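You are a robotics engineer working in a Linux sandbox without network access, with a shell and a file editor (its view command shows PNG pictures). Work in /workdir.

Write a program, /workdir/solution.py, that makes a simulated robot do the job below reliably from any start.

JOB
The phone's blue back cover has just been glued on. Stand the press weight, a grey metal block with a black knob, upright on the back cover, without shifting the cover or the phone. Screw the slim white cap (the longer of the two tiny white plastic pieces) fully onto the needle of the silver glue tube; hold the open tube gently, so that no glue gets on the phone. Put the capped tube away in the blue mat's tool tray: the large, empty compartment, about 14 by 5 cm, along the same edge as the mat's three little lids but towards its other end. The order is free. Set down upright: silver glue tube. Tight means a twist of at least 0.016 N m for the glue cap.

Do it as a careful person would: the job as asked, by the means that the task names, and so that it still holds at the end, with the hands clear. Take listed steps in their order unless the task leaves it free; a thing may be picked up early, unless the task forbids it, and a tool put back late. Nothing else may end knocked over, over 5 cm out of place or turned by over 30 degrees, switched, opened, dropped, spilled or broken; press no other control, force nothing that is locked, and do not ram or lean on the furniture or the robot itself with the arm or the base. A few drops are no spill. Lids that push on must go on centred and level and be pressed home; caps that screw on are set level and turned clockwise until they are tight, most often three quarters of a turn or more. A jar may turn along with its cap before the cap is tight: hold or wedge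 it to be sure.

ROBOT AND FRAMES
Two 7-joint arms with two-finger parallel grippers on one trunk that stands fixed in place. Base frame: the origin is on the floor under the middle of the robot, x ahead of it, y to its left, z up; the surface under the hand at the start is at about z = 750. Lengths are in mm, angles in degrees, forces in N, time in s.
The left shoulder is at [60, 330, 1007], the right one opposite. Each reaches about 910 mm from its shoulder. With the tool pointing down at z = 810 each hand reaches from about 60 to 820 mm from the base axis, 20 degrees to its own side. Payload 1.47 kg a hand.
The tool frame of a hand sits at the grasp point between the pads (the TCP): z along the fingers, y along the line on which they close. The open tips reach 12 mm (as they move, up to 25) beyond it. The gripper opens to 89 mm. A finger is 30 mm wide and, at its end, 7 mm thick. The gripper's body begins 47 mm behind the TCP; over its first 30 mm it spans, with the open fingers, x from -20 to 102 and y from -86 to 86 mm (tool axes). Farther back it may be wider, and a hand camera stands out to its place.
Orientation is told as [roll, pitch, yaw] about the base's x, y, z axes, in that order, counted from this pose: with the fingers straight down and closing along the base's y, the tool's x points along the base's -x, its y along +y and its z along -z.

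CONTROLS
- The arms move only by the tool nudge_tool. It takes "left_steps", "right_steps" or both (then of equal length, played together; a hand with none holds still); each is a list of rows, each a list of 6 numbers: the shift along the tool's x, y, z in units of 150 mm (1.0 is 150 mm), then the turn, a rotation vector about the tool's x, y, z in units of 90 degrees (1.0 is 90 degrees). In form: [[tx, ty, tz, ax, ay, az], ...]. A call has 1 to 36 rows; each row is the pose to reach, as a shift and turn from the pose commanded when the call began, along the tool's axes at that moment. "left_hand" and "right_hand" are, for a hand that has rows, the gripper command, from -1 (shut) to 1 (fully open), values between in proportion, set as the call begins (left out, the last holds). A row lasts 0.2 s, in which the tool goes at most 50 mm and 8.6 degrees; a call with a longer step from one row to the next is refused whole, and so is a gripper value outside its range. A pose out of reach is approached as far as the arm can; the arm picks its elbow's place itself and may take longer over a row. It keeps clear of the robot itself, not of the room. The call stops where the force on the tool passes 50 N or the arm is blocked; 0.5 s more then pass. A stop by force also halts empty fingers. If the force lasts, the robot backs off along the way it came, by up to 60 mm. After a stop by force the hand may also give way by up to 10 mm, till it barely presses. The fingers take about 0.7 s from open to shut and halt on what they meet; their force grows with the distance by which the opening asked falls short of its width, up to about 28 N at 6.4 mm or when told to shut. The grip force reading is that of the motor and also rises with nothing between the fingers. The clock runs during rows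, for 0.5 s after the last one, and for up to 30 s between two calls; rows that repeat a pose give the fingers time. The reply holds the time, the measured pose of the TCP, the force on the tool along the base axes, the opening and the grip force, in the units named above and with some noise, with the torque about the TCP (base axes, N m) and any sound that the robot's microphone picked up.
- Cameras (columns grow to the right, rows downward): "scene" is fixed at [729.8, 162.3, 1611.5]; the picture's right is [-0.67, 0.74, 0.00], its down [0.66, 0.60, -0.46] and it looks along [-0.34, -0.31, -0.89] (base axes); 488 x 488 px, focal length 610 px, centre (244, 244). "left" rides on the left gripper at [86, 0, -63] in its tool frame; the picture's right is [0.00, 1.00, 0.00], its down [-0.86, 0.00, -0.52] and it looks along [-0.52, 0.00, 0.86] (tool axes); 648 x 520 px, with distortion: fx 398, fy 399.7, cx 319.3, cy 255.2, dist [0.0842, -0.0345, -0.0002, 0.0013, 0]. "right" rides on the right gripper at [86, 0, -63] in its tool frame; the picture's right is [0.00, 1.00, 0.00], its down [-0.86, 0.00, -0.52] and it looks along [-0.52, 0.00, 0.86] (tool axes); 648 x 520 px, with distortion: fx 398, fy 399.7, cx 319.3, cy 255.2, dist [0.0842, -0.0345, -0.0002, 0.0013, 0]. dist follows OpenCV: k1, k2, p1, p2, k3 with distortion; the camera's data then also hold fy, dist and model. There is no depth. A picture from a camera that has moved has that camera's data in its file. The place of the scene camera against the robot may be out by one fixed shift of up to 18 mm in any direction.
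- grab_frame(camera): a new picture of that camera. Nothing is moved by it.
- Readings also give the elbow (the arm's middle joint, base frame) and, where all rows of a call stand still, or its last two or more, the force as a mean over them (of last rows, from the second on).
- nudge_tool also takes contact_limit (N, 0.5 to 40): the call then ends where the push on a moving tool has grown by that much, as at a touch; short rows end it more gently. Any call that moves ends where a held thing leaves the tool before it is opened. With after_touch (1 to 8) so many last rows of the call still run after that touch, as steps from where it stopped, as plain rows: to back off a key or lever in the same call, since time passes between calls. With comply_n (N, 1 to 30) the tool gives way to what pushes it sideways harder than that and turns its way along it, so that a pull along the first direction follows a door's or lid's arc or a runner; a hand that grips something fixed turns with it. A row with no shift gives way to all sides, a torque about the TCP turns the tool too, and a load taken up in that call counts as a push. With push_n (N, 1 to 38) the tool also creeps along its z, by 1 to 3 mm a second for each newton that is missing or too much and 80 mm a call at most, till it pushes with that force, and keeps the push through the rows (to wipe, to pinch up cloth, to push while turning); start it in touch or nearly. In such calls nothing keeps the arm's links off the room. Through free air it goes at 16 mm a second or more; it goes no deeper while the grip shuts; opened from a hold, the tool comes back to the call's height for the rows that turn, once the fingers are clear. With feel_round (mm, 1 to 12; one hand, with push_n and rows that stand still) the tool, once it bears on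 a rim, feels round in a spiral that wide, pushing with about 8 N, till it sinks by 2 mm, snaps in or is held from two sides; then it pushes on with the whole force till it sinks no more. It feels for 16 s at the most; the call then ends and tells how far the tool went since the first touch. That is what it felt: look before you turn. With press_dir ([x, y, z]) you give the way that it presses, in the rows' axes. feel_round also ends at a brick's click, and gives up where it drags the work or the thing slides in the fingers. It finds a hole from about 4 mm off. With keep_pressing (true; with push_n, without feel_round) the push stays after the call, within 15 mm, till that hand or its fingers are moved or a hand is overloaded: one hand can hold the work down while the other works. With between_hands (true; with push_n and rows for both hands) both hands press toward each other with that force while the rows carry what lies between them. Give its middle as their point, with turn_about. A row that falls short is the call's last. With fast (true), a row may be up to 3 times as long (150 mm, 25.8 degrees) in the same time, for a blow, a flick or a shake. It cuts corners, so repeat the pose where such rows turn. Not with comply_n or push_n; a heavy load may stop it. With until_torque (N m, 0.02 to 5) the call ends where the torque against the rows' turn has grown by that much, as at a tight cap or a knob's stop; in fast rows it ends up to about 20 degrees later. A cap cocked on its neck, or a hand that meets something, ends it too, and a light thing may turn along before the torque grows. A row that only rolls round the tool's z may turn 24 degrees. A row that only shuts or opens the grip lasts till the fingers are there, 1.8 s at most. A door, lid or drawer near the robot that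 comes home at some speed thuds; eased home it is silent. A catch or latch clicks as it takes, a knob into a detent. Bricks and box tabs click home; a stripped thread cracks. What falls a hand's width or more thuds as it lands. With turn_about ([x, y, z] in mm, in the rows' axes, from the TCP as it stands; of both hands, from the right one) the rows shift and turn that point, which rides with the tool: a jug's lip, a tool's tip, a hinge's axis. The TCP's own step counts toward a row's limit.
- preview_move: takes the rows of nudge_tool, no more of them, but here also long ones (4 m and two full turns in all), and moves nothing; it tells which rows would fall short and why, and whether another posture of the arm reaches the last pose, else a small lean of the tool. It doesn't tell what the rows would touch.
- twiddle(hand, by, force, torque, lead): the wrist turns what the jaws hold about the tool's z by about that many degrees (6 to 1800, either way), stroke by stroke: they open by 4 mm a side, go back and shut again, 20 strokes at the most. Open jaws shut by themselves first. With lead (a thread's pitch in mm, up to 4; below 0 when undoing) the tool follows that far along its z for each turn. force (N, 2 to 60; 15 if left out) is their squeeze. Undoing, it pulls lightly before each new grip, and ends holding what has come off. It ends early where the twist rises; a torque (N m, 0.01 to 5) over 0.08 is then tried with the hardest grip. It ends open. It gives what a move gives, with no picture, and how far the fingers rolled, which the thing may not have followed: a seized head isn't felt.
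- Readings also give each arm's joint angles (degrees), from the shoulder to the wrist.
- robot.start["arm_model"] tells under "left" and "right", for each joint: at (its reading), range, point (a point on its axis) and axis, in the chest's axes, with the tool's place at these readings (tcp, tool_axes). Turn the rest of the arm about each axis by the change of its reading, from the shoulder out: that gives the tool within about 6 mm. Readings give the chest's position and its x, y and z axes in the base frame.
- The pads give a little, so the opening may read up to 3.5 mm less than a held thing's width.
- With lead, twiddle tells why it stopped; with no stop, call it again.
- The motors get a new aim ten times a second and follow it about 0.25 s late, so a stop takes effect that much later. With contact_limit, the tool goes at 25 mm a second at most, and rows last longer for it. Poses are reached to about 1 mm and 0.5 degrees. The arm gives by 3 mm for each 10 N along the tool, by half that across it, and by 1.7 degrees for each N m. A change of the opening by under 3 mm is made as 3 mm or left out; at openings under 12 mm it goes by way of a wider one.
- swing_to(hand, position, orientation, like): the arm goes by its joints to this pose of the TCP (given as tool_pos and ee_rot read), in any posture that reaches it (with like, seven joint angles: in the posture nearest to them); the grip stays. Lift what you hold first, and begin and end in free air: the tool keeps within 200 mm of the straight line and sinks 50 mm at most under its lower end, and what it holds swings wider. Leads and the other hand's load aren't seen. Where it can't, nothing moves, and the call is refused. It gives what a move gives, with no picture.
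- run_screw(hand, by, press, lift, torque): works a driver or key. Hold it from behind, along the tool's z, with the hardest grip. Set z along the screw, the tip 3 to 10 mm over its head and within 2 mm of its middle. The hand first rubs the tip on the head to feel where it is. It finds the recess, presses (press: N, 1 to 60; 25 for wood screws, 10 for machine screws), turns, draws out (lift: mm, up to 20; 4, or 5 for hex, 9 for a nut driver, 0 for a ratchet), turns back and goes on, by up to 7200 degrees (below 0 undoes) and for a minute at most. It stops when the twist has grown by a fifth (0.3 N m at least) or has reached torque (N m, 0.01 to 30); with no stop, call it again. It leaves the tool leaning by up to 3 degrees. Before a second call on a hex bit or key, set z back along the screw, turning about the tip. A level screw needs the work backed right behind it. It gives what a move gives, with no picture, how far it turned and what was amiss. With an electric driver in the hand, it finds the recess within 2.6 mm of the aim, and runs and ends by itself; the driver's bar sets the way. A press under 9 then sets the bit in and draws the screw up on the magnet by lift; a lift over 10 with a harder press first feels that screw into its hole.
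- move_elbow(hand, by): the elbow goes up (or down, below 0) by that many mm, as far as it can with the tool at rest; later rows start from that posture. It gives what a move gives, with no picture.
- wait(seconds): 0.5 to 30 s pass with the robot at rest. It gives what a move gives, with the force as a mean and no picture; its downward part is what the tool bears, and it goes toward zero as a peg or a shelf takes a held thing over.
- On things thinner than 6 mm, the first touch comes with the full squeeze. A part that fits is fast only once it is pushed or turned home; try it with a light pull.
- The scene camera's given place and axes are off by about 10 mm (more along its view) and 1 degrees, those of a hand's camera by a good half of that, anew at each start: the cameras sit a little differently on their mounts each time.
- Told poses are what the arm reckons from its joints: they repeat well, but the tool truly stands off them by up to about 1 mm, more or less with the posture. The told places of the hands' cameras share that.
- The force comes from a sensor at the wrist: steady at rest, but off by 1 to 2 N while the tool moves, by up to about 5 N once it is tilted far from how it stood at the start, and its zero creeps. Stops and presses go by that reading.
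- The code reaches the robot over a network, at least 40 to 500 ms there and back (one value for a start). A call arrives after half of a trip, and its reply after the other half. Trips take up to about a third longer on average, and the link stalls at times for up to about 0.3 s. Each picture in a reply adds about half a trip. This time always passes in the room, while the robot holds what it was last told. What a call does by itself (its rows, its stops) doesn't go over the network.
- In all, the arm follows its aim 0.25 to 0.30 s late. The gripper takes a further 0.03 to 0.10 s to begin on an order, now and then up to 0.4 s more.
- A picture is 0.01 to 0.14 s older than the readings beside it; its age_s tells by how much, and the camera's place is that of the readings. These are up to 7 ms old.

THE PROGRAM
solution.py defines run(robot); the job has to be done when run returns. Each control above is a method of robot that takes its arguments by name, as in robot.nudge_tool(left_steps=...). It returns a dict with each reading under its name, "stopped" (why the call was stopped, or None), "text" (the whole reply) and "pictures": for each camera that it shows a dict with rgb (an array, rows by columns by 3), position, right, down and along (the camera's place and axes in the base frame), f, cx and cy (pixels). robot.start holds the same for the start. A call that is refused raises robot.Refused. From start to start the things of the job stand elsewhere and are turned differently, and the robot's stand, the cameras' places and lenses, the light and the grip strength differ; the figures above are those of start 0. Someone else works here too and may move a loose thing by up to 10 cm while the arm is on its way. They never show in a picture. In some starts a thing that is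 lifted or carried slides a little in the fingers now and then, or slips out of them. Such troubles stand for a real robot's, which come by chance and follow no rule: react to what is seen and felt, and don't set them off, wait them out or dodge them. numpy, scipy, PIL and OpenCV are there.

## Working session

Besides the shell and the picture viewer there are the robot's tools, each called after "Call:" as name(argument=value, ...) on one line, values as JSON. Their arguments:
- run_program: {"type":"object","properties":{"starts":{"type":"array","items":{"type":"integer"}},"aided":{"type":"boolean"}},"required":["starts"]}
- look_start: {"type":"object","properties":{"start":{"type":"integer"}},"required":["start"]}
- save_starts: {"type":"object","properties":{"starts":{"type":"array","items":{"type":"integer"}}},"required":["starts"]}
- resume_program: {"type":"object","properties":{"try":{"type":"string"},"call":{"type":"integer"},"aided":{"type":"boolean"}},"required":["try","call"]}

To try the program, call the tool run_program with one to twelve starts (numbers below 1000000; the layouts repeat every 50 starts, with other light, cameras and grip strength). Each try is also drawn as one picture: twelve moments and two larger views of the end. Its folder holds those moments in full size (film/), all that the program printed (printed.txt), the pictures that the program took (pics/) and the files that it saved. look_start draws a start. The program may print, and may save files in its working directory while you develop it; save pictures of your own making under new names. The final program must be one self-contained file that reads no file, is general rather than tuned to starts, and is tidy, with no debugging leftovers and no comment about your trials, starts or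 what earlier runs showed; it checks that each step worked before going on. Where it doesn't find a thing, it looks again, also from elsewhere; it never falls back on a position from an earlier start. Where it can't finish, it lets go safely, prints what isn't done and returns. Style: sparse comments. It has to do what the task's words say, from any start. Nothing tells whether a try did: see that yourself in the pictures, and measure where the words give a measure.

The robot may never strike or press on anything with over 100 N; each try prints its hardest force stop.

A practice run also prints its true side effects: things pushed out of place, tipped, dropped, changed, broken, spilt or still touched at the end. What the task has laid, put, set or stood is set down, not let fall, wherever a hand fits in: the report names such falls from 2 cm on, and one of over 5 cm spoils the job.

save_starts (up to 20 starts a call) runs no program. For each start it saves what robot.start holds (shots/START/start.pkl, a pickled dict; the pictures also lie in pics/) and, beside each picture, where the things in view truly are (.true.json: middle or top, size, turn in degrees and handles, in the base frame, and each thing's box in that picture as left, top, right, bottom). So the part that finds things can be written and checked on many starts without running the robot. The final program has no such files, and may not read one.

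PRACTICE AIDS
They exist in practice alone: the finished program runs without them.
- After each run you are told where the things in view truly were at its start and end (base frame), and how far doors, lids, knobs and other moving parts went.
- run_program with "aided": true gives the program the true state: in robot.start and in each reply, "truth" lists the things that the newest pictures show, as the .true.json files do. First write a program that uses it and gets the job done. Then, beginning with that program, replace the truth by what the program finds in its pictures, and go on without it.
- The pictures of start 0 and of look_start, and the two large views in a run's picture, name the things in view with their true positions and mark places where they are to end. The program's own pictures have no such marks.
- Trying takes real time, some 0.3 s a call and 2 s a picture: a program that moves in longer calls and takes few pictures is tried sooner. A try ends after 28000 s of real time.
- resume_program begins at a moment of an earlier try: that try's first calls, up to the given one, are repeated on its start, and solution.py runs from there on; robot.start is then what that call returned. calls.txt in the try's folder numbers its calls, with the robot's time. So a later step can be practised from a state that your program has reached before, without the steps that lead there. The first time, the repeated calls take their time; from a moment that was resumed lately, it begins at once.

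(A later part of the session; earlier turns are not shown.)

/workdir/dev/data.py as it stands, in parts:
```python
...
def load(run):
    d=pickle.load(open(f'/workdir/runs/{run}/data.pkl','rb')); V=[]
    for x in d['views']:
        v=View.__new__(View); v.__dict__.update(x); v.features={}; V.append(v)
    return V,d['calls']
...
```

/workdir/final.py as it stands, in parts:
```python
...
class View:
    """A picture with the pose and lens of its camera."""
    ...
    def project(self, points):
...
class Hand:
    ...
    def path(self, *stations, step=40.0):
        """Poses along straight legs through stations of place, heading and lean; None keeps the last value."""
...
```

Call:
run_program(starts=[40,41,42,43,44,45,46,47,48,49])

```text
start 40: the program ran to its end; ended at 362 s after 186 calls; force stops 0; side effects: none; picture: runs/076_start40/film.png
truly, at the start (base frame, mm): press weight middle [772.0, -11.0, 776.0], turned 102.0 degrees; phone back cover middle [534.0, 75.0, 762.0], turned -90.0 degrees; glue tube middle [551.0, -62.0, 766.0], turned 171.0 degrees; mat tool tray top [672.0, -87.0, 753.0], turned -90.0 degrees; screwdriver swivel cap middle [505.0, -236.0, 759.0], turned to 0.0 degrees (shut 0.0, open 360.0); precision screwdriver middle [570.0, -247.0, 757.0], turned 81.0 degrees; glue cap middle [533.0, 189.0, 757.0], turned -175.0 degrees; opened phone middle [534.0, 75.0, 757.0], turned -83.0 degrees; sensor ribbon middle [512.0, 32.0, 762.0]; paste jar lid middle [473.0, 350.0, 769.0], turned -90.0 degrees; stained wipe middle [508.0, 321.0, 754.0], its own corners [[513.0, 289.0, 750.0], [507.0, 282.0, 751.0], [500.0, 289.0, 752.0], [500.0, 298.0, 753.0]], 31% lying open; solder paste jar middle [473.0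, 350.0, 760.0], turned -90.0 degrees; silicone repair mat middle [560.0, 19.0, 754.0], turned -90.0 degrees; metal opening pick middle [635.0, 155.0, 755.0], turned -90.0 degrees; holder thumb screw middle [596.0, 332.0, 772.0], turned to 0.0 degrees (shut 0.0, open 360.0); dispensing tip middle [643.0, 201.0, 756.0], turned -144.0 degrees
truly, at the end (base frame, mm): press weight middle [534.0, 76.0, 788.0], turned 96.0 degrees; phone back cover middle [534.0, 75.0, 762.0], turned -90.0 degrees; glue tube middle [672.0, -85.0, 806.0], turned 89.0 degrees; mat tool tray top [673.0, -87.0, 753.0], turned -90.0 degrees; paste jar lid middle [473.0, 350.0, 769.0], turned -90.0 degrees; solder paste jar middle [473.0, 350.0, 760.0], turned -90.0 degrees; stained wipe middle [508.0, 321.0, 754.0], its own corners [[513.0, 289.0, 750.0], [507.0, 282.0, 751.0], [500.0, 289.0, 752.0], [500.0, 298.0, 753.0]], 31% lying open; screwdriver swivel cap middle [505.0, -236.0, 759.0], turned to 0.0 degrees (shut 0.0, open 360.0); charger switch middle [556.0, -499.0, 769.0], slid to 0.0 (shut 0.0, open 10.0); battery charger middle [583.0, -447.0, 758.0], turned -90.0 degrees; precision screwdriver middle [570.0, -247.0, 757.0], turned 81.0 degrees; sprung holder jaw middle [642.0, 322.0, 762.0], slid to -0.0 (shut 0.0, open 24.0); circuit board holder middle [639.0, 325.0, 760.0], turned -102.0 degrees; holder side jaw middle [693.0, 325.0, 762.0], slid to 0.0 (shut 0.0, open 16.0); dispensing tip middle [643.0, 201.0, 756.0], turned -144.0 degrees; spare battery middle [700.0, -445.0, 752.0], turned -87.0 degrees
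truly, parts that move: screwdriver swivel cap turns from 0 (shut) to 360 (open) degrees: 0 at the start, 0 to 0 on the way, 0 at the end; holder thumb screw turns from 0 (shut) to 360 (open) degrees: 0 at the start, 0 to 0 on the way, 0 at the end; holder backstop slides from 0 (shut) to 20 (open) mm: 0 at the start, 0 to 0 on the way, 0 at the end; sprung holder jaw slides from 0 (shut) to 24 (open) mm: -0 at the start, -0 to -0 on the way, -0 at the end; stripper switch slides from 0 (shut) to 8 (open) mm: 0 at the start, 0 to 0 on the way, 0 at the end; charger switch slides from 0 (shut) to 10 (open) mm: 0 at the start, 0 to 0 on the way, 0 at the end; right mat lid turns from 0 (shut) to 150 (open) degrees: -0 at the start, -0 to -0 on the way, -0 at the end; middle mat lid turns from 0 (shut) to 150 (open) degrees: -0 at the start, -0 to -0 on the way, -0 at the end

start 41: the program ran to its end; ended at 361 s after 211 calls; force stops 0; side effects: none; picture: runs/076_start41/film.png
truly, at the start (base frame, mm): press weight middle [708.0, -126.0, 776.0], turned -94.0 degrees; phone back cover middle [484.0, 25.0, 762.0], turned -90.0 degrees; glue tube middle [501.0, -112.0, 766.0], turned 171.0 degrees; mat tool tray top [622.0, -137.0, 753.0], turned -90.0 degrees; glue cap middle [483.0, 139.0, 757.0], turned -175.0 degrees; paste jar lid middle [423.0, 300.0, 769.0], turned -90.0 degrees; stained wipe middle [458.0, 271.0, 754.0], its own corners [[463.0, 239.0, 750.0], [457.0, 232.0, 751.0], [450.0, 239.0, 752.0], [450.0, 248.0, 753.0]], 31% lying open; opened phone middle [484.0, 25.0, 757.0], turned -83.0 degrees; holder thumb screw middle [546.0, 282.0, 772.0], turned to 0.0 degrees (shut 0.0, open 360.0); solder paste jar middle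 [423.0, 300.0, 760.0], turned -90.0 degrees; dispensing tip middle [593.0, 151.0, 756.0], turned -144.0 degrees; metal opening pick middle [585.0, 105.0, 755.0], turned -90.0 degrees; sensor ribbon middle [462.0, -18.0, 762.0]; holder backstop middle [546.0, 282.0, 760.0], slid to 0.0 (shut 0.0, open 20.0); sprung holder jaw middle [592.0, 272.0, 762.0], slid to -0.0 (shut 0.0, open 24.0); screwdriver swivel cap middle [455.0, -286.0, 759.0], turned to 0.0 degrees (shut 0.0, open 360.0)
truly, at the end (base frame, mm): press weight middle [484.0, 27.0, 788.0], turned -74.0 degrees; phone back cover middle [484.0, 25.0, 762.0], turned -90.0 degrees; glue tube middle [621.0, -135.0, 806.0], turned 89.0 degrees; mat tool tray top [623.0, -137.0, 753.0], turned -90.0 degrees; paste jar lid middle [423.0, 300.0, 769.0], turned -90.0 degrees; solder paste jar middle [423.0, 300.0, 760.0], turned -90.0 degrees; screwdriver swivel cap middle [455.0, -286.0, 759.0], turned to 0.0 degrees (shut 0.0, open 360.0); stained wipe middle [458.0, 271.0, 754.0], its own corners [[463.0, 239.0, 750.0], [457.0, 232.0, 751.0], [450.0, 239.0, 752.0], [450.0, 248.0, 753.0]], 31% lying open; precision screwdriver middle [520.0, -297.0, 757.0], turned 81.0 degrees; purple wire middle [356.0, 421.0, 713.0]; battery charger middle [533.0, -497.0, 758.0], turned -90.0 degrees; charger switch middle [506.0, -549.0, 769.0], slid to 0.0 (shut 0.0, open 10.0); sprung holder jaw middle [592.0, 272.0, 762.0], slid to -0.0 (shut 0.0, open 24.0); circuit board holder middle [589.0, 275.0, 760.0], turned -102.0 degrees; glue stripper motor middle [651.0, 366.0, 774.0], turned 22.0 degrees; orange wire middle [348.0, 551.0, 695.0]
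truly, parts that move: holder thumb screw turns from 0 (shut) to 360 (open) degrees: 0 at the start, 0 to 0 on the way, 0 at the end; holder backstop slides from 0 (shut) to 20 (open) mm: 0 at the start, 0 to 0 on the way, 0 at the end; sprung holder jaw slides from 0 (shut) to 24 (open) mm: -0 at the start, -0 to -0 on the way, -0 at the end; screwdriver swivel cap turns from 0 (shut) to 360 (open) degrees: 0 at the start, 0 to 0 on the way, 0 at the end; stripper switch slides from 0 (shut) to 8 (open) mm: 0 at the start, 0 to 0 on the way, 0 at the end; right mat lid turns from 0 (shut) to 150 (open) degrees: -0 at the start, -0 to -0 on the way, -0 at the end; middle mat lid turns from 0 (shut) to 150 (open) degrees: -0 at the start, -0 to -0 on the way, -0 at the end; left mat lid turns from 0 (shut) to 150 (open) degrees: -0 at the start, -0 to -0 on the way, -0 at the end
stand_tube: the right hand lost what it held
place_weight: the weight is not where it was looked for

start 42: the program ran to its end; ended at 302 s after 185 calls; force stops 0; side effects: none; picture: runs/076_start42/film.png
truly, at the start (base frame, mm): press weight middle [869.0, -40.0, 776.0], turned 56.0 degrees; phone back cover middle [484.0, 25.0, 762.0], turned -90.0 degrees; glue tube middle [501.0, -112.0, 766.0], turned 171.0 degrees; mat tool tray top [622.0, -137.0, 753.0], turned -90.0 degrees; glue cap middle [483.0, 139.0, 757.0], turned -175.0 degrees; sensor ribbon middle [462.0, -18.0, 762.0]; opened phone middle [484.0, 25.0, 757.0], turned -83.0 degrees; screwdriver swivel cap middle [455.0, -286.0, 759.0], turned to 0.0 degrees (shut 0.0, open 360.0); paste jar lid middle [423.0, 300.0, 769.0], turned -90.0 degrees; silicone repair mat middle [510.0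, -31.0, 754.0], turned -90.0 degrees; stained wipe middle [458.0, 271.0, 754.0], its own corners [[463.0, 239.0, 750.0], [457.0, 232.0, 751.0], [450.0, 239.0, 752.0], [450.0, 248.0, 753.0]], 31% lying open; solder paste jar middle [423.0, 300.0, 760.0], turned -90.0 degrees; precision screwdriver middle [520.0, -297.0, 757.0], turned 81.0 degrees; metal opening pick middle [585.0, 105.0, 755.0], turned -90.0 degrees; dispensing tip middle [593.0, 151.0, 756.0], turned -144.0 degrees; holder thumb screw middle [546.0, 282.0, 772.0], turned to 0.0 degrees (shut 0.0, open 360.0)
truly, at the end (base frame, mm): press weight middle [485.0, 26.0, 788.0], turned 105.0 degrees; phone back cover middle [484.0, 25.0, 762.0], turned -90.0 degrees; glue tube middle [624.0, -135.0, 806.0], turned 89.0 degrees; mat tool tray top [623.0, -137.0, 753.0], turned -90.0 degrees; paste jar lid middle [423.0, 300.0, 769.0], turned -90.0 degrees; solder paste jar middle [423.0, 300.0, 760.0], turned -90.0 degrees; screwdriver swivel cap middle [455.0, -286.0, 759.0], turned to 0.0 degrees (shut 0.0, open 360.0); stained wipe middle [458.0, 271.0, 754.0], its own corners [[463.0, 239.0, 750.0], [457.0, 232.0, 751.0], [450.0, 239.0, 752.0], [450.0, 248.0, 753.0]], 31% lying open; precision screwdriver middle [520.0, -297.0, 757.0], turned 81.0 degrees; battery charger middle [533.0, -497.0, 758.0], turned -90.0 degrees; charger switch middle [506.0, -549.0, 769.0], slid to 0.0 (shut 0.0, open 10.0); sprung holder jaw middle [592.0, 272.0, 762.0], slid to -0.0 (shut 0.0, open 24.0); circuit board holder middle [589.0, 275.0, 760.0], turned -102.0 degrees; glue stripper motor middle [651.0, 366.0, 774.0], turned 22.0 degrees; holder side jaw middle [643.0, 275.0, 762.0], slid to 0.0 (shut 0.0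, open 16.0); glue cap middle [624.0, -135.0, 850.0], turned 179.0 degrees
truly, parts that move: screwdriver swivel cap turns from 0 (shut) to 360 (open) degrees: 0 at the start, 0 to 0 on the way, 0 at the end; holder thumb screw turns from 0 (shut) to 360 (open) degrees: 0 at the start, 0 to 0 on the way, 0 at the end; holder backstop slides from 0 (shut) to 20 (open) mm: 0 at the start, 0 to 0 on the way, 0 at the end; stripper switch slides from 0 (shut) to 8 (open) mm: 0 at the start, 0 to 0 on the way, 0 at the end; sprung holder jaw slides from 0 (shut) to 24 (open) mm: -0 at the start, -0 to -0 on the way, -0 at the end; right mat lid turns from 0 (shut) to 150 (open) degrees: -0 at the start, -0 to -0 on the way, -0 at the end; middle mat lid turns from 0 (shut) to 150 (open) degrees: -0 at the start, -0 to -0 on the way, -0 at the end; left mat lid turns from 0 (shut) to 150 (open) degrees: -0 at the start, -0 to -0 on the way, -0 at the end

start 43: the program ran to its end; ended at 317 s after 181 calls; force stops 0; side effects: none; picture: runs/076_start43/film.png
truly, at the start (base frame, mm): press weight middle [723.0, -128.0, 776.0], turned -77.0 degrees; phone back cover middle [484.0, 25.0, 762.0], turned -90.0 degrees; glue tube middle [501.0, -112.0, 766.0], turned 171.0 degrees; mat tool tray top [622.0, -137.0, 753.0], turned -90.0 degrees; glue cap middle [483.0, 139.0, 757.0], turned -175.0 degrees; screwdriver swivel cap middle [455.0, -286.0, 759.0], turned to 0.0 degrees (shut 0.0, open 360.0); precision screwdriver middle [520.0, -297.0, 757.0], turned 81.0 degrees; opened phone middle [484.0, 25.0, 757.0], turned -83.0 degrees; paste jar lid middle [423.0, 300.0, 769.0], turned -90.0 degrees; stained wipe middle [458.0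, 271.0, 754.0], its own corners [[463.0, 239.0, 750.0], [457.0, 232.0, 751.0], [450.0, 239.0, 752.0], [450.0, 248.0, 753.0]], 31% lying open; sensor ribbon middle [462.0, -18.0, 762.0]; holder thumb screw middle [546.0, 282.0, 772.0], turned to 0.0 degrees (shut 0.0, open 360.0); metal opening pick middle [585.0, 105.0, 755.0], turned -90.0 degrees; dispensing tip middle [593.0, 151.0, 756.0], turned -144.0 degrees; solder paste jar middle [423.0, 300.0, 760.0], turned -90.0 degrees; holder backstop middle [546.0, 282.0, 760.0], slid to 0.0 (shut 0.0, open 20.0)
truly, at the end (base frame, mm): press weight middle [483.0, 26.0, 788.0], turned -81.0 degrees; phone back cover middle [484.0, 25.0, 762.0], turned -90.0 degrees; glue tube middle [621.0, -136.0, 806.0], turned 90.0 degrees; mat tool tray top [623.0, -137.0, 753.0], turned -90.0 degrees; paste jar lid middle [423.0, 300.0, 769.0], turned -90.0 degrees; solder paste jar middle [423.0, 300.0, 760.0], turned -90.0 degrees; screwdriver swivel cap middle [455.0, -286.0, 759.0], turned to 0.0 degrees (shut 0.0, open 360.0); stained wipe middle [458.0, 271.0, 754.0], its own corners [[463.0, 239.0, 750.0], [457.0, 232.0, 751.0], [450.0, 239.0, 752.0], [450.0, 248.0, 753.0]], 31% lying open; precision screwdriver middle [520.0, -297.0, 757.0], turned 81.0 degrees; battery charger middle [533.0, -497.0, 758.0], turned -90.0 degrees; charger switch middle [506.0, -549.0, 769.0], slid to 0.0 (shut 0.0, open 10.0); sprung holder jaw middle [592.0, 272.0, 762.0], slid to -0.0 (shut 0.0, open 24.0); circuit board holder middle [589.0, 275.0, 760.0], turned -102.0 degrees; holder side jaw middle [643.0, 275.0, 762.0], slid to 0.0 (shut 0.0, open 16.0); glue cap middle [621.0, -136.0, 850.0], turned -179.0 degrees; stripper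 rod middle [678.0, 299.0, 773.0], turned to 0.0 degrees (shut 0.0, open 360.0)
truly, parts that move: screwdriver swivel cap turns from 0 (shut) to 360 (open) degrees: 0 at the start, 0 to 0 on the way, 0 at the end; holder thumb screw turns from 0 (shut) to 360 (open) degrees: 0 at the start, 0 to 0 on the way, 0 at the end; holder backstop slides from 0 (shut) to 20 (open) mm: 0 at the start, 0 to 0 on the way, 0 at the end; stripper switch slides from 0 (shut) to 8 (open) mm: 0 at the start, 0 to 0 on the way, 0 at the end; sprung holder jaw slides from 0 (shut) to 24 (open) mm: -0 at the start, -0 to -0 on the way, -0 at the end; charger switch slides from 0 (shut) to 10 (open) mm: 0 at the start, 0 to 0 on the way, 0 at the end; right mat lid turns from 0 (shut) to 150 (open) degrees: -0 at the start, -0 to -0 on the way, -0 at the end; middle mat lid turns from 0 (shut) to 150 (open) degrees: -0 at the start, -0 to -0 on the way, -0 at the end

start 44: the program ran to its end; ended at 337 s after 180 calls; force stops 0; side effects: none; picture: runs/076_start44/film.png
truly, at the start (base frame, mm): press weight middle [706.0, -237.0, 776.0], turned 91.0 degrees; phone back cover middle [484.0, -25.0, 762.0], turned -90.0 degrees; glue tube middle [501.0, -162.0, 766.0], turned 171.0 degrees; mat tool tray top [622.0, -187.0, 753.0], turned -90.0 degrees; glue cap middle [483.0, 89.0, 757.0], turned -175.0 degrees; screwdriver swivel cap middle [455.0, -336.0, 759.0], turned to 0.0 degrees (shut 0.0, open 360.0); precision screwdriver middle [520.0, -347.0, 757.0], turned 81.0 degrees; opened phone middle [484.0, -25.0, 757.0], turned -83.0 degrees; paste jar lid middle [423.0, 250.0, 769.0], turned -90.0 degrees; stained wipe middle [458.0, 221.0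, 754.0], its own corners [[463.0, 189.0, 750.0], [457.0, 182.0, 751.0], [450.0, 189.0, 752.0], [450.0, 198.0, 753.0]], 31% lying open; metal opening pick middle [585.0, 55.0, 755.0], turned -90.0 degrees; holder thumb screw middle [546.0, 232.0, 772.0], turned to 0.0 degrees (shut 0.0, open 360.0); dispensing tip middle [593.0, 101.0, 756.0], turned -144.0 degrees; sensor ribbon middle [462.0, -68.0, 762.0]; solder paste jar middle [423.0, 250.0, 760.0], turned -90.0 degrees; holder backstop middle [546.0, 232.0, 760.0], slid to 0.0 (shut 0.0, open 20.0)
truly, at the end (base frame, mm): press weight middle [484.0, -23.0, 788.0], turned 106.0 degrees; phone back cover middle [484.0, -25.0, 762.0], turned -90.0 degrees; glue tube middle [625.0, -185.0, 806.0], turned 90.0 degrees; mat tool tray top [623.0, -187.0, 753.0], turned -90.0 degrees; screwdriver swivel cap middle [455.0, -336.0, 759.0], turned to 0.0 degrees (shut 0.0, open 360.0); paste jar lid middle [423.0, 250.0, 769.0], turned -90.0 degrees; precision screwdriver middle [520.0, -347.0, 757.0], turned 81.0 degrees; solder paste jar middle [423.0, 250.0, 760.0], turned -90.0 degrees; stained wipe middle [458.0, 221.0, 754.0], its own corners [[463.0, 189.0, 750.0], [457.0, 182.0, 751.0], [450.0, 189.0, 752.0], [450.0, 198.0, 753.0]], 31% lying open; battery charger middle [533.0, -547.0, 758.0], turned -90.0 degrees; glue cap middle [625.0, -185.0, 850.0], turned 179.0 degrees; charger switch middle [506.0, -599.0, 769.0], slid to 0.0 (shut 0.0, open 10.0); sprung holder jaw middle [592.0, 222.0, 762.0], slid to -0.0 (shut 0.0, open 24.0); glue stripper motor middle [651.0, 316.0, 774.0], turned 22.0 degrees; circuit board holder middle [589.0, 225.0, 760.0], turned -102.0 degrees; holder side jaw middle [643.0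, 225.0, 762.0], slid to 0.0 (shut 0.0, open 16.0)
truly, parts that move: screwdriver swivel cap turns from 0 (shut) to 360 (open) degrees: 0 at the start, 0 to 0 on the way, 0 at the end; holder thumb screw turns from 0 (shut) to 360 (open) degrees: 0 at the start, 0 to 0 on the way, 0 at the end; holder backstop slides from 0 (shut) to 20 (open) mm: 0 at the start, 0 to 0 on the way, 0 at the end; stripper switch slides from 0 (shut) to 8 (open) mm: 0 at the start, 0 to 0 on the way, 0 at the end; sprung holder jaw slides from 0 (shut) to 24 (open) mm: -0 at the start, -0 to -0 on the way, -0 at the end; charger switch slides from 0 (shut) to 10 (open) mm: 0 at the start, 0 to 0 on the way, 0 at the end; right mat lid turns from 0 (shut) to 150 (open) degrees: -0 at the start, -0 to -0 on the way, -0 at the end; middle mat lid turns from 0 (shut) to 150 (open) degrees: -0 at the start, -0 to -0 on the way, -0 at the end

start 45: the program ran to its end; ended at 351 s after 213 calls; force stops 0; side effects: none; picture: runs/076_start45/film.png
truly, at the start (base frame, mm): press weight middle [717.0, -33.0, 776.0], turned -80.0 degrees; phone back cover middle [484.0, 25.0, 762.0], turned -90.0 degrees; glue tube middle [501.0, -112.0, 766.0], turned 171.0 degrees; mat tool tray top [622.0, -137.0, 753.0], turned -90.0 degrees; paste jar lid middle [423.0, 300.0, 769.0], turned -90.0 degrees; glue cap middle [483.0, 139.0, 757.0], turned -175.0 degrees; stained wipe middle [458.0, 271.0, 754.0], its own corners [[463.0, 239.0, 750.0], [457.0, 232.0, 751.0], [450.0, 239.0, 752.0], [450.0, 248.0, 753.0]], 31% lying open; solder paste jar middle [423.0, 300.0, 760.0], turned -90.0 degrees; holder thumb screw middle [546.0, 282.0, 772.0], turned to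 0.0 degrees (shut 0.0, open 360.0); holder backstop middle [546.0, 282.0, 760.0], slid to 0.0 (shut 0.0, open 20.0); screwdriver swivel cap middle [455.0, -286.0, 759.0], turned to 0.0 degrees (shut 0.0, open 360.0); sprung holder jaw middle [592.0, 272.0, 762.0], slid to -0.0 (shut 0.0, open 24.0); dispensing tip middle [593.0, 151.0, 756.0], turned -144.0 degrees; precision screwdriver middle [520.0, -297.0, 757.0], turned 81.0 degrees; opened phone middle [484.0, 25.0, 757.0], turned -83.0 degrees; metal opening pick middle [585.0, 105.0, 755.0], turned -90.0 degrees
truly, at the end (base frame, mm): press weight middle [484.0, 27.0, 788.0], turned -78.0 degrees; phone back cover middle [484.0, 25.0, 762.0], turned -90.0 degrees; glue tube middle [624.0, -135.0, 806.0], turned 89.0 degrees; mat tool tray top [623.0, -137.0, 753.0], turned -90.0 degrees; paste jar lid middle [423.0, 300.0, 769.0], turned -90.0 degrees; solder paste jar middle [423.0, 300.0, 760.0], turned -90.0 degrees; screwdriver swivel cap middle [455.0, -286.0, 759.0], turned to 0.0 degrees (shut 0.0, open 360.0); stained wipe middle [458.0, 271.0, 754.0], its own corners [[463.0, 239.0, 750.0], [457.0, 232.0, 751.0], [450.0, 239.0, 752.0], [450.0, 248.0, 753.0]], 31% lying open; precision screwdriver middle [520.0, -297.0, 757.0], turned 81.0 degrees; battery charger middle [533.0, -497.0, 758.0], turned -90.0 degrees; charger switch middle [506.0, -549.0, 769.0], slid to 0.0 (shut 0.0, open 10.0); sprung holder jaw middle [592.0, 272.0, 762.0], slid to -0.0 (shut 0.0, open 24.0); circuit board holder middle [589.0, 275.0, 760.0], turned -102.0 degrees; glue stripper motor middle [651.0, 366.0, 774.0], turned 22.0 degrees; holder side jaw middle [643.0, 275.0, 762.0], slid to 0.0 (shut 0.0, open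 16.0); glue cap middle [624.0, -135.0, 850.0], turned 179.0 degrees
truly, parts that move: holder thumb screw turns from 0 (shut) to 360 (open) degrees: 0 at the start, 0 to 0 on the way, 0 at the end; holder backstop slides from 0 (shut) to 20 (open) mm: 0 at the start, 0 to 0 on the way, 0 at the end; screwdriver swivel cap turns from 0 (shut) to 360 (open) degrees: 0 at the start, 0 to 0 on the way, 0 at the end; sprung holder jaw slides from 0 (shut) to 24 (open) mm: -0 at the start, -0 to -0 on the way, -0 at the end; stripper switch slides from 0 (shut) to 8 (open) mm: 0 at the start, 0 to 0 on the way, 0 at the end; charger switch slides from 0 (shut) to 10 (open) mm: 0 at the start, 0 to 0 on the way, 0 at the end; right mat lid turns from 0 (shut) to 150 (open) degrees: -0 at the start, -0 to -0 on the way, -0 at the end; middle mat lid turns from 0 (shut) to 150 (open) degrees: -0 at the start, -0 to -0 on the way, -0 at the end
stand_tube: the right hand lost what it held
stand_tube: the right hand lost what it held

start 46: the program ran to its end; ended at 327 s after 178 calls; force stops 0; side effects: none; picture: runs/076_start46/film.png
truly, at the start (base frame, mm): press weight middle [654.0, -15.0, 776.0], turned -90.0 degrees; phone back cover middle [434.0, -25.0, 762.0], turned -90.0 degrees; glue tube middle [451.0, -162.0, 766.0], turned 171.0 degrees; mat tool tray top [572.0, -187.0, 753.0], turned -90.0 degrees; glue cap middle [433.0, 89.0, 757.0], turned -175.0 degrees; holder thumb screw middle [496.0, 232.0, 772.0], turned to 0.0 degrees (shut 0.0, open 360.0); stained wipe middle [408.0, 221.0, 754.0], its own corners [[413.0, 189.0, 750.0], [407.0, 182.0, 751.0], [400.0, 189.0, 752.0], [400.0, 198.0, 753.0]], 31% lying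 open; holder backstop middle [496.0, 232.0, 760.0], slid to 0.0 (shut 0.0, open 20.0); paste jar lid middle [373.0, 250.0, 769.0], turned -90.0 degrees; dispensing tip middle [543.0, 101.0, 756.0], turned -144.0 degrees; sprung holder jaw middle [542.0, 222.0, 762.0], slid to -0.0 (shut 0.0, open 24.0); solder paste jar middle [373.0, 250.0, 760.0], turned -90.0 degrees; metal opening pick middle [535.0, 55.0, 755.0], turned -90.0 degrees; precision screwdriver middle [470.0, -347.0, 757.0], turned 81.0 degrees; screwdriver swivel cap middle [405.0, -336.0, 759.0], turned to 0.0 degrees (shut 0.0, open 360.0); circuit board holder middle [539.0, 225.0, 760.0], turned -102.0 degrees
truly, at the end (base frame, mm): press weight middle [434.0, -22.0, 788.0], turned -82.0 degrees; phone back cover middle [434.0, -25.0, 762.0], turned -90.0 degrees; glue tube middle [574.0, -185.0, 806.0], turned 93.0 degrees; mat tool tray top [573.0, -187.0, 753.0], turned -90.0 degrees; screwdriver swivel cap middle [405.0, -336.0, 759.0], turned to 0.0 degrees (shut 0.0, open 360.0); precision screwdriver middle [470.0, -347.0, 757.0], turned 81.0 degrees; paste jar lid middle [373.0, 250.0, 769.0], turned -90.0 degrees; solder paste jar middle [373.0, 250.0, 760.0], turned -90.0 degrees; stained wipe middle [408.0, 221.0, 754.0], its own corners [[413.0, 189.0, 750.0], [407.0, 182.0, 751.0], [400.0, 189.0, 752.0], [400.0, 198.0, 753.0]], 31% lying open; glue cap middle [574.0, -185.0, 850.0], turned -177.0 degrees; battery charger middle [483.0, -547.0, 758.0], turned -90.0 degrees; glue stripper motor middle [601.0, 316.0, 774.0], turned 22.0 degrees; sprung holder jaw middle [542.0, 222.0, 762.0], slid to -0.0 (shut 0.0, open 24.0); charger switch middle [456.0, -599.0, 769.0], slid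 to 0.0 (shut 0.0, open 10.0); circuit board holder middle [539.0, 225.0, 760.0], turned -102.0 degrees; holder side jaw middle [593.0, 225.0, 762.0], slid to 0.0 (shut 0.0, open 16.0)
truly, parts that move: holder thumb screw turns from 0 (shut) to 360 (open) degrees: 0 at the start, 0 to 0 on the way, 0 at the end; holder backstop slides from 0 (shut) to 20 (open) mm: 0 at the start, 0 to 0 on the way, 0 at the end; sprung holder jaw slides from 0 (shut) to 24 (open) mm: -0 at the start, -0 to -0 on the way, -0 at the end; screwdriver swivel cap turns from 0 (shut) to 360 (open) degrees: 0 at the start, 0 to 0 on the way, 0 at the end; stripper switch slides from 0 (shut) to 8 (open) mm: 0 at the start, 0 to 0 on the way, 0 at the end; right mat lid turns from 0 (shut) to 150 (open) degrees: -0 at the start, -0 to -0 on the way, -0 at the end; middle mat lid turns from 0 (shut) to 150 (open) degrees: -0 at the start, -0 to -0 on the way, -0 at the end; holder side jaw slides from 0 (shut) to 16 (open) mm: 0 at the start, 0 to 0 on the way, 0 at the end

start 47: the program ran to its end; ended at 685 s after 382 calls; force stops 0; side effects: none; picture: runs/076_start47/film.png
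truly, at the start (base frame, mm): press weight middle [754.0, -88.0, 776.0], turned -97.0 degrees; phone back cover middle [534.0, 75.0, 762.0], turned -90.0 degrees; glue tube middle [551.0, -62.0, 766.0], turned 171.0 degrees; mat tool tray top [672.0, -87.0, 753.0], turned -90.0 degrees; screwdriver swivel cap middle [505.0, -236.0, 759.0], turned to 0.0 degrees (shut 0.0, open 360.0); glue cap middle [533.0, 189.0, 757.0], turned -175.0 degrees; opened phone middle [534.0, 75.0, 757.0], turned -83.0 degrees; sensor ribbon middle [512.0, 32.0, 762.0]; precision screwdriver middle [570.0, -247.0, 757.0], turned 81.0 degrees; paste jar lid middle [473.0, 350.0, 769.0], turned -90.0 degrees; stained wipe middle [508.0, 321.0, 754.0], its own corners [[513.0, 289.0, 750.0], [507.0, 282.0, 751.0], [500.0, 289.0, 752.0], [500.0, 298.0, 753.0]], 31% lying open; solder paste jar middle [473.0, 350.0, 760.0], turned -90.0 degrees; silicone repair mat middle [560.0, 19.0, 754.0], turned -90.0 degrees; metal opening pick middle [635.0, 155.0, 755.0], turned -90.0 degrees; dispensing tip middle [643.0, 201.0, 756.0], turned -144.0 degrees; holder thumb screw middle [596.0, 332.0, 772.0], turned to 0.0 degrees (shut 0.0, open 360.0)
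truly, at the end (base frame, mm): press weight middle [532.0, 76.0, 788.0], turned -90.0 degrees; phone back cover middle [534.0, 75.0, 762.0], turned -90.0 degrees; glue tube middle [672.0, -87.0, 806.0], turned -89.0 degrees; mat tool tray top [673.0, -87.0, 753.0], turned -90.0 degrees; paste jar lid middle [473.0, 350.0, 769.0], turned -90.0 degrees; solder paste jar middle [473.0, 350.0, 760.0], turned -90.0 degrees; stained wipe middle [508.0, 321.0, 754.0], its own corners [[513.0, 289.0, 750.0], [507.0, 282.0, 751.0], [500.0, 289.0, 752.0], [500.0, 298.0, 753.0]], 31% lying open; purple wire middle [406.0, 471.0, 713.0]; screwdriver swivel cap middle [505.0, -236.0, 759.0], turned to 0.0 degrees (shut 0.0, open 360.0); charger switch middle [556.0, -499.0, 769.0], slid to 0.0 (shut 0.0, open 10.0); battery charger middle [583.0, -447.0, 758.0], turned -90.0 degrees; precision screwdriver middle [570.0, -247.0, 757.0], turned 81.0 degrees; sprung holder jaw middle [642.0, 322.0, 762.0], slid to -0.0 (shut 0.0, open 24.0); circuit board holder middle [639.0, 325.0, 760.0], turned -102.0 degrees; glue stripper motor middle [701.0, 416.0, 774.0], turned 22.0 degrees; holder side jaw middle [693.0, 325.0, 762.0], slid to 0.0 (shut 0.0, open 16.0)
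truly, parts that move: screwdriver swivel cap turns from 0 (shut) to 360 (open) degrees: 0 at the start, 0 to 0 on the way, 0 at the end; holder thumb screw turns from 0 (shut) to 360 (open) degrees: 0 at the start, 0 to 0 on the way, 0 at the end; holder backstop slides from 0 (shut) to 20 (open) mm: 0 at the start, 0 to 0 on the way, 0 at the end; sprung holder jaw slides from 0 (shut) to 24 (open) mm: -0 at the start, -0 to -0 on the way, -0 at the end; stripper switch slides from 0 (shut) to 8 (open) mm: 0 at the start, 0 to 0 on the way, 0 at the end; charger switch slides from 0 (shut) to 10 (open) mm: 0 at the start, 0 to 0 on the way, 0 at the end; right mat lid turns from 0 (shut) to 150 (open) degrees: -0 at the start, -0 to -0 on the way, -0 at the end; middle mat lid turns from 0 (shut) to 150 (open) degrees: -0 at the start, -0 to -0 on the way, -0 at the end
stand_tube: the right hand lost what it held
stand_tube: the right hand lost what it held
stand_tube: the right hand lost what it held
stand_tube: the right hand lost what it held
stand_tube: the right hand lost what it held
stow: the right hand lost what it held
stand_tube: the standing capped tube is not where it was looked for

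start 48: the program ran to its end; ended at 549 s after 296 calls; force stops 0; side effects: none; picture: runs/076_start48/film.png
truly, at the start (base frame, mm): press weight middle [767.0, -113.0, 776.0], turned -75.0 degrees; phone back cover middle [534.0, 75.0, 762.0], turned -90.0 degrees; glue tube middle [551.0, -62.0, 766.0], turned 171.0 degrees; mat tool tray top [672.0, -87.0, 753.0], turned -90.0 degrees; screwdriver swivel cap middle [505.0, -236.0, 759.0], turned to 0.0 degrees (shut 0.0, open 360.0); glue cap middle [533.0, 189.0, 757.0], turned -175.0 degrees; sensor ribbon middle [512.0, 32.0, 762.0]; opened phone middle [534.0, 75.0, 757.0], turned -83.0 degrees; precision screwdriver middle [570.0, -247.0, 757.0], turned 81.0 degrees; silicone repair mat middle [560.0, 19.0, 754.0], turned -90.0 degrees; paste jar lid middle [473.0, 350.0, 769.0], turned -90.0 degrees; metal opening pick middle [635.0, 155.0, 755.0], turned -90.0 degrees; stained wipe middle [508.0, 321.0, 754.0], its own corners [[513.0, 289.0, 750.0], [507.0, 282.0, 751.0], [500.0, 289.0, 752.0], [500.0, 298.0, 753.0]], 31% lying open; dispensing tip middle [643.0, 201.0, 756.0], turned -144.0 degrees; solder paste jar middle [473.0, 350.0, 760.0], turned -90.0 degrees; holder thumb screw middle [596.0, 332.0, 772.0], turned to 0.0 degrees (shut 0.0, open 360.0)
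truly, at the end (base frame, mm): press weight middle [536.0, 76.0, 788.0], turned -85.0 degrees; phone back cover middle [534.0, 75.0, 762.0], turned -90.0 degrees; glue tube middle [671.0, -85.0, 806.0], turned -88.0 degrees; mat tool tray top [673.0, -87.0, 753.0], turned -90.0 degrees; paste jar lid middle [473.0, 350.0, 769.0], turned -90.0 degrees; solder paste jar middle [473.0, 350.0, 760.0], turned -90.0 degrees; stained wipe middle [508.0, 321.0, 754.0], its own corners [[513.0, 289.0, 750.0], [507.0, 282.0, 751.0], [500.0, 289.0, 752.0], [500.0, 298.0, 753.0]], 31% lying open; screwdriver swivel cap middle [505.0, -236.0, 759.0], turned to 0.0 degrees (shut 0.0, open 360.0); charger switch middle [556.0, -499.0, 769.0], slid to 0.0 (shut 0.0, open 10.0); battery charger middle [583.0, -447.0, 758.0], turned -90.0 degrees; precision screwdriver middle [570.0, -247.0, 757.0], turned 81.0 degrees; sprung holder jaw middle [642.0, 322.0, 762.0], slid to -0.0 (shut 0.0, open 24.0); circuit board holder middle [639.0, 325.0, 760.0], turned -102.0 degrees; glue stripper motor middle [701.0, 416.0, 774.0], turned 22.0 degrees; holder side jaw middle [693.0, 325.0, 762.0], slid to 0.0 (shut 0.0, open 16.0); dispensing tip middle [643.0, 201.0, 756.0], turned -144.0 degrees
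truly, parts that move: screwdriver swivel cap turns from 0 (shut) to 360 (open) degrees: 0 at the start, 0 to 0 on the way, 0 at the end; holder thumb screw turns from 0 (shut) to 360 (open) degrees: 0 at the start, 0 to 0 on the way, 0 at the end; holder backstop slides from 0 (shut) to 20 (open) mm: 0 at the start, 0 to 0 on the way, 0 at the end; sprung holder jaw slides from 0 (shut) to 24 (open) mm: -0 at the start, -0 to -0 on the way, -0 at the end; stripper switch slides from 0 (shut) to 8 (open) mm: 0 at the start, 0 to 0 on the way, 0 at the end; charger switch slides from 0 (shut) to 10 (open) mm: 0 at the start, 0 to 0 on the way, 0 at the end; right mat lid turns from 0 (shut) to 150 (open) degrees: -0 at the start, -0 to -0 on the way, -0 at the end; middle mat lid turns from 0 (shut) to 150 (open) degrees: -0 at the start, -0 to -0 on the way, -0 at the end
place_weight: the right hand lost what it held
stow: the right hand lost what it held
stand_tube: the right hand lost what it held
stand_tube: the right hand lost what it held

start 49: the program ran to its end; ended at 362 s after 191 calls; force stops 0; side effects: none; picture: runs/076_start49/film.png
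truly, at the start (base frame, mm): press weight middle [708.0, 40.0, 776.0], turned 97.0 degrees; phone back cover middle [484.0, 25.0, 762.0], turned -90.0 degrees; glue tube middle [501.0, -112.0, 766.0], turned 171.0 degrees; mat tool tray top [622.0, -137.0, 753.0], turned -90.0 degrees; glue cap middle [483.0, 139.0, 757.0], turned -175.0 degrees; paste jar lid middle [423.0, 300.0, 769.0], turned -90.0 degrees; stained wipe middle [458.0, 271.0, 754.0], its own corners [[463.0, 239.0, 750.0], [457.0, 232.0, 751.0], [450.0, 239.0, 752.0], [450.0, 248.0, 753.0]], 31% lying open; holder thumb screw middle [546.0, 282.0, 772.0], turned to 0.0 degrees (shut 0.0, open 360.0); holder backstop middle [546.0, 282.0, 760.0], slid to 0.0 (shut 0.0, open 20.0); solder paste jar middle [423.0, 300.0, 760.0], turned -90.0 degrees; screwdriver swivel cap middle [455.0, -286.0, 759.0], turned to 0.0 degrees (shut 0.0, open 360.0); dispensing tip middle [593.0, 151.0, 756.0], turned -144.0 degrees; metal opening pick middle [585.0, 105.0, 755.0], turned -90.0 degrees; opened phone middle [484.0, 25.0, 757.0], turned -83.0 degrees; sprung holder jaw middle [592.0, 272.0, 762.0], slid to -0.0 (shut 0.0, open 24.0); precision screwdriver middle [520.0, -297.0, 757.0], turned 81.0 degrees
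truly, at the end (base frame, mm): press weight middle [485.0, 25.0, 788.0], turned 95.0 degrees; phone back cover middle [484.0, 25.0, 762.0], turned -90.0 degrees; glue tube middle [623.0, -138.0, 806.0], turned 89.0 degrees; paste jar lid middle [423.0, 300.0, 769.0], turned -90.0 degrees; solder paste jar middle [423.0, 300.0, 760.0], turned -90.0 degrees; screwdriver swivel cap middle [455.0, -286.0, 759.0], turned to 0.0 degrees (shut 0.0, open 360.0); stained wipe middle [458.0, 271.0, 754.0], its own corners [[463.0, 239.0, 750.0], [457.0, 232.0, 751.0], [450.0, 239.0, 752.0], [450.0, 248.0, 753.0]], 31% lying open; precision screwdriver middle [520.0, -297.0, 757.0], turned 81.0 degrees; battery charger middle [533.0, -497.0, 758.0], turned -90.0 degrees; charger switch middle [506.0, -549.0, 769.0], slid to 0.0 (shut 0.0, open 10.0); sprung holder jaw middle [592.0, 272.0, 762.0], slid to -0.0 (shut 0.0, open 24.0); circuit board holder middle [589.0, 275.0, 760.0], turned -102.0 degrees; glue stripper motor middle [651.0, 366.0, 774.0], turned 22.0 degrees; holder side jaw middle [643.0, 275.0, 762.0], slid to 0.0 (shut 0.0, open 16.0); glue cap middle [623.0, -138.0, 850.0], turned -176.0 degrees; stripper rod middle [678.0, 299.0, 773.0], turned to 0.0 degrees (shut 0.0, open 360.0)
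truly, parts that move: holder thumb screw turns from 0 (shut) to 360 (open) degrees: 0 at the start, 0 to 0 on the way, 0 at the end; holder backstop slides from 0 (shut) to 20 (open) mm: 0 at the start, 0 to 0 on the way, 0 at the end; screwdriver swivel cap turns from 0 (shut) to 360 (open) degrees: 0 at the start, 0 to 0 on the way, 0 at the end; sprung holder jaw slides from 0 (shut) to 24 (open) mm: -0 at the start, -0 to -0 on the way, -0 at the end; stripper switch slides from 0 (shut) to 8 (open) mm: 0 at the start, 0 to 0 on the way, 0 at the end; right mat lid turns from 0 (shut) to 150 (open) degrees: -0 at the start, -0 to -0 on the way, -0 at the end; middle mat lid turns from 0 (shut) to 150 (open) degrees: -0 at the start, -0 to -0 on the way, -0 at the end; left mat lid turns from 0 (shut) to 150 (open) degrees: -0 at the start, -0 to -0 on the way, -0 at the end
```

```bash
cd /workdir; cmp solution.py final.py && echo same; ls runs/076_start47 runs/076_start47/film; ls runs/076_start47/pics | tail -8; tail -25 runs/076_start47/calls.txt | cut -c1-170; for s in 40 41 42 43 44 45 46 47 48 49; do echo "== $s"; cat runs/076_start$s/printed.txt; done
```

```text
same
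runs/076_start47:
calls.txt
film
film.png
pics
printed.txt
solution.py

runs/076_start47/film:
00_0s.png
01_29s.png
02_56s.png
03_97s.png
04_124s.png
05_177s.png
06_221s.png
07_308s.png
08_380s.png
09_521s.png
10_613s.png
11_685s.png
405_right.json
405_right.png
407_right.json
407_right.png
425_right.json
425_right.png
428_right.json
428_right.png
358 641.9 s nudge_tool
359 642.0 s grab_frame
360 644.1 s nudge_tool
361 646.0 s nudge_tool
362 646.9 s nudge_tool
363 647.7 s nudge_tool
364 648.6 s nudge_tool
365 649.5 s nudge_tool
366 650.8 s nudge_tool
367 652.3 s nudge_tool
368 656.8 s nudge_tool
369 662.1 s nudge_tool
370 663.4 s nudge_tool
371 666.4 s nudge_tool
372 667.6 s nudge_tool
373 670.1 s nudge_tool
374 672.5 s swing_to
375 673.9 s nudge_tool
376 674.1 s grab_frame
377 676.6 s swing_to
378 677.7 s nudge_tool
379 677.9 s grab_frame
380 681.7 s nudge_tool
381 684.2 s swing_to
382 685.1 s nudge_tool
== 40
== 41
stand_tube: the right hand lost what it held
place_weight: the weight is not where it was looked for
== 42
== 43
== 44
== 45
stand_tube: the right hand lost what it held
stand_tube: the right hand lost what it held
== 46
== 47
stand_tube: the right hand lost what it held
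stand_tube: the right hand lost what it held
stand_tube: the right hand lost what it held
stand_tube: the right hand lost what it held
stand_tube: the right hand lost what it held
stow: the right hand lost what it held
stand_tube: the standing capped tube is not where it was looked for
== 48
place_weight: the right hand lost what it held
stow: the right hand lost what it held
stand_tube: the right hand lost what it held
stand_tube: the right hand lost what it held
== 49
```

View /workdir/runs/076_start47/film.png

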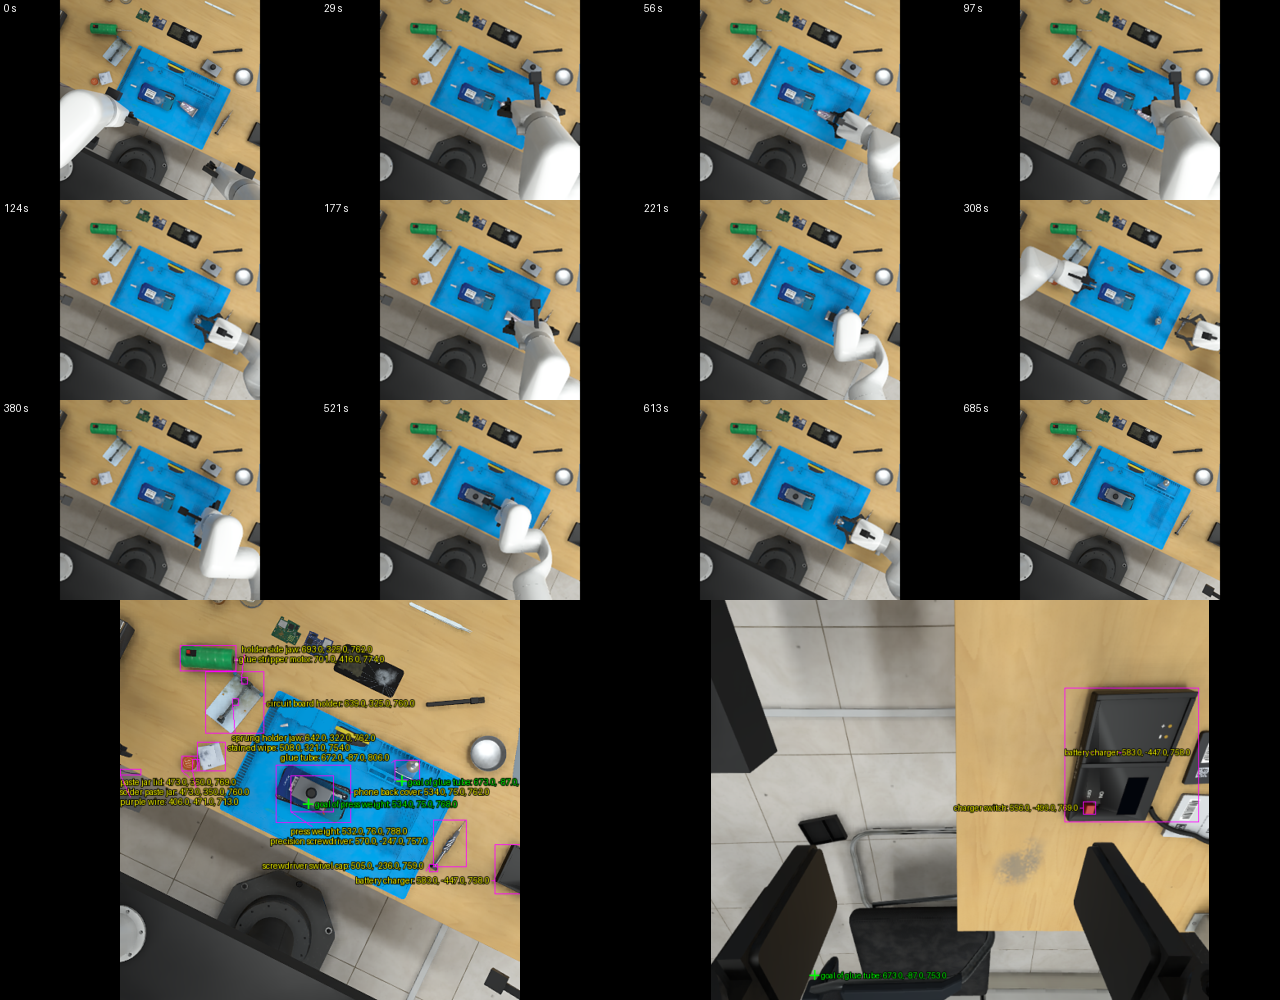

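```bash
cd /workdir; cat > dev/ends.py <<'E'
import sys,glob,json,cv2,numpy as np
sys.path.insert(0,'/workdir')
from final import View
ends={40:((534,75),(672,-85)),41:((484,25),(621,-135)),42:((484,25),(624,-135)),43:((484,25),(621,-136)),44:((484,-25),(625,-185)),45:((484,25),(624,-135)),46:((434,-25),(574,-185)),47:((534,75),(672,-87)),48:((534,75),(671,-85)),49:((484,25),(623,-138))}
T,P=[],[]
for s,(c,t) in ends.items():
    fs=sorted(glob.glob(f'runs/076_start{s}/pics/*_right.png'))[-2:]
    for f,pt,hw,out,size in ((fs[0],np.r_[c,770.],(150,100),P,(450,300)),(fs[1],np.r_[t,815.],(60,90),T,(300,450))):
        m=json.load(open(f[:-4]+'.json')); im=cv2.imread(f); m['rgb']=im
        u,v=View(m).project(pt)
        crop=cv2.resize(cv2.getRectSubPix(im,(2*hw[0],2*hw[1]),(float(u),float(v))),size,interpolation=cv2.INTER_CUBIC)
        cv2.putText(crop,str(s),(5,22),0,0.8,(0,255,255),2); out.append(crop)
cv2.imwrite('dev/ends_tube.png',np.vstack([np.hstack(T[:5]),np.hstack(T[5:])]))
P+=[P[0]*0]*2
cv2.imwrite('dev/ends_phone.png',np.vstack([np.hstack(P[i:i+3]) for i in range(0,12,3)]))
E
python3 dev/ends.py; grep -h -i -E "torque|twist" runs/076_start40/calls.txt | head
```

```text
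(no output)
```

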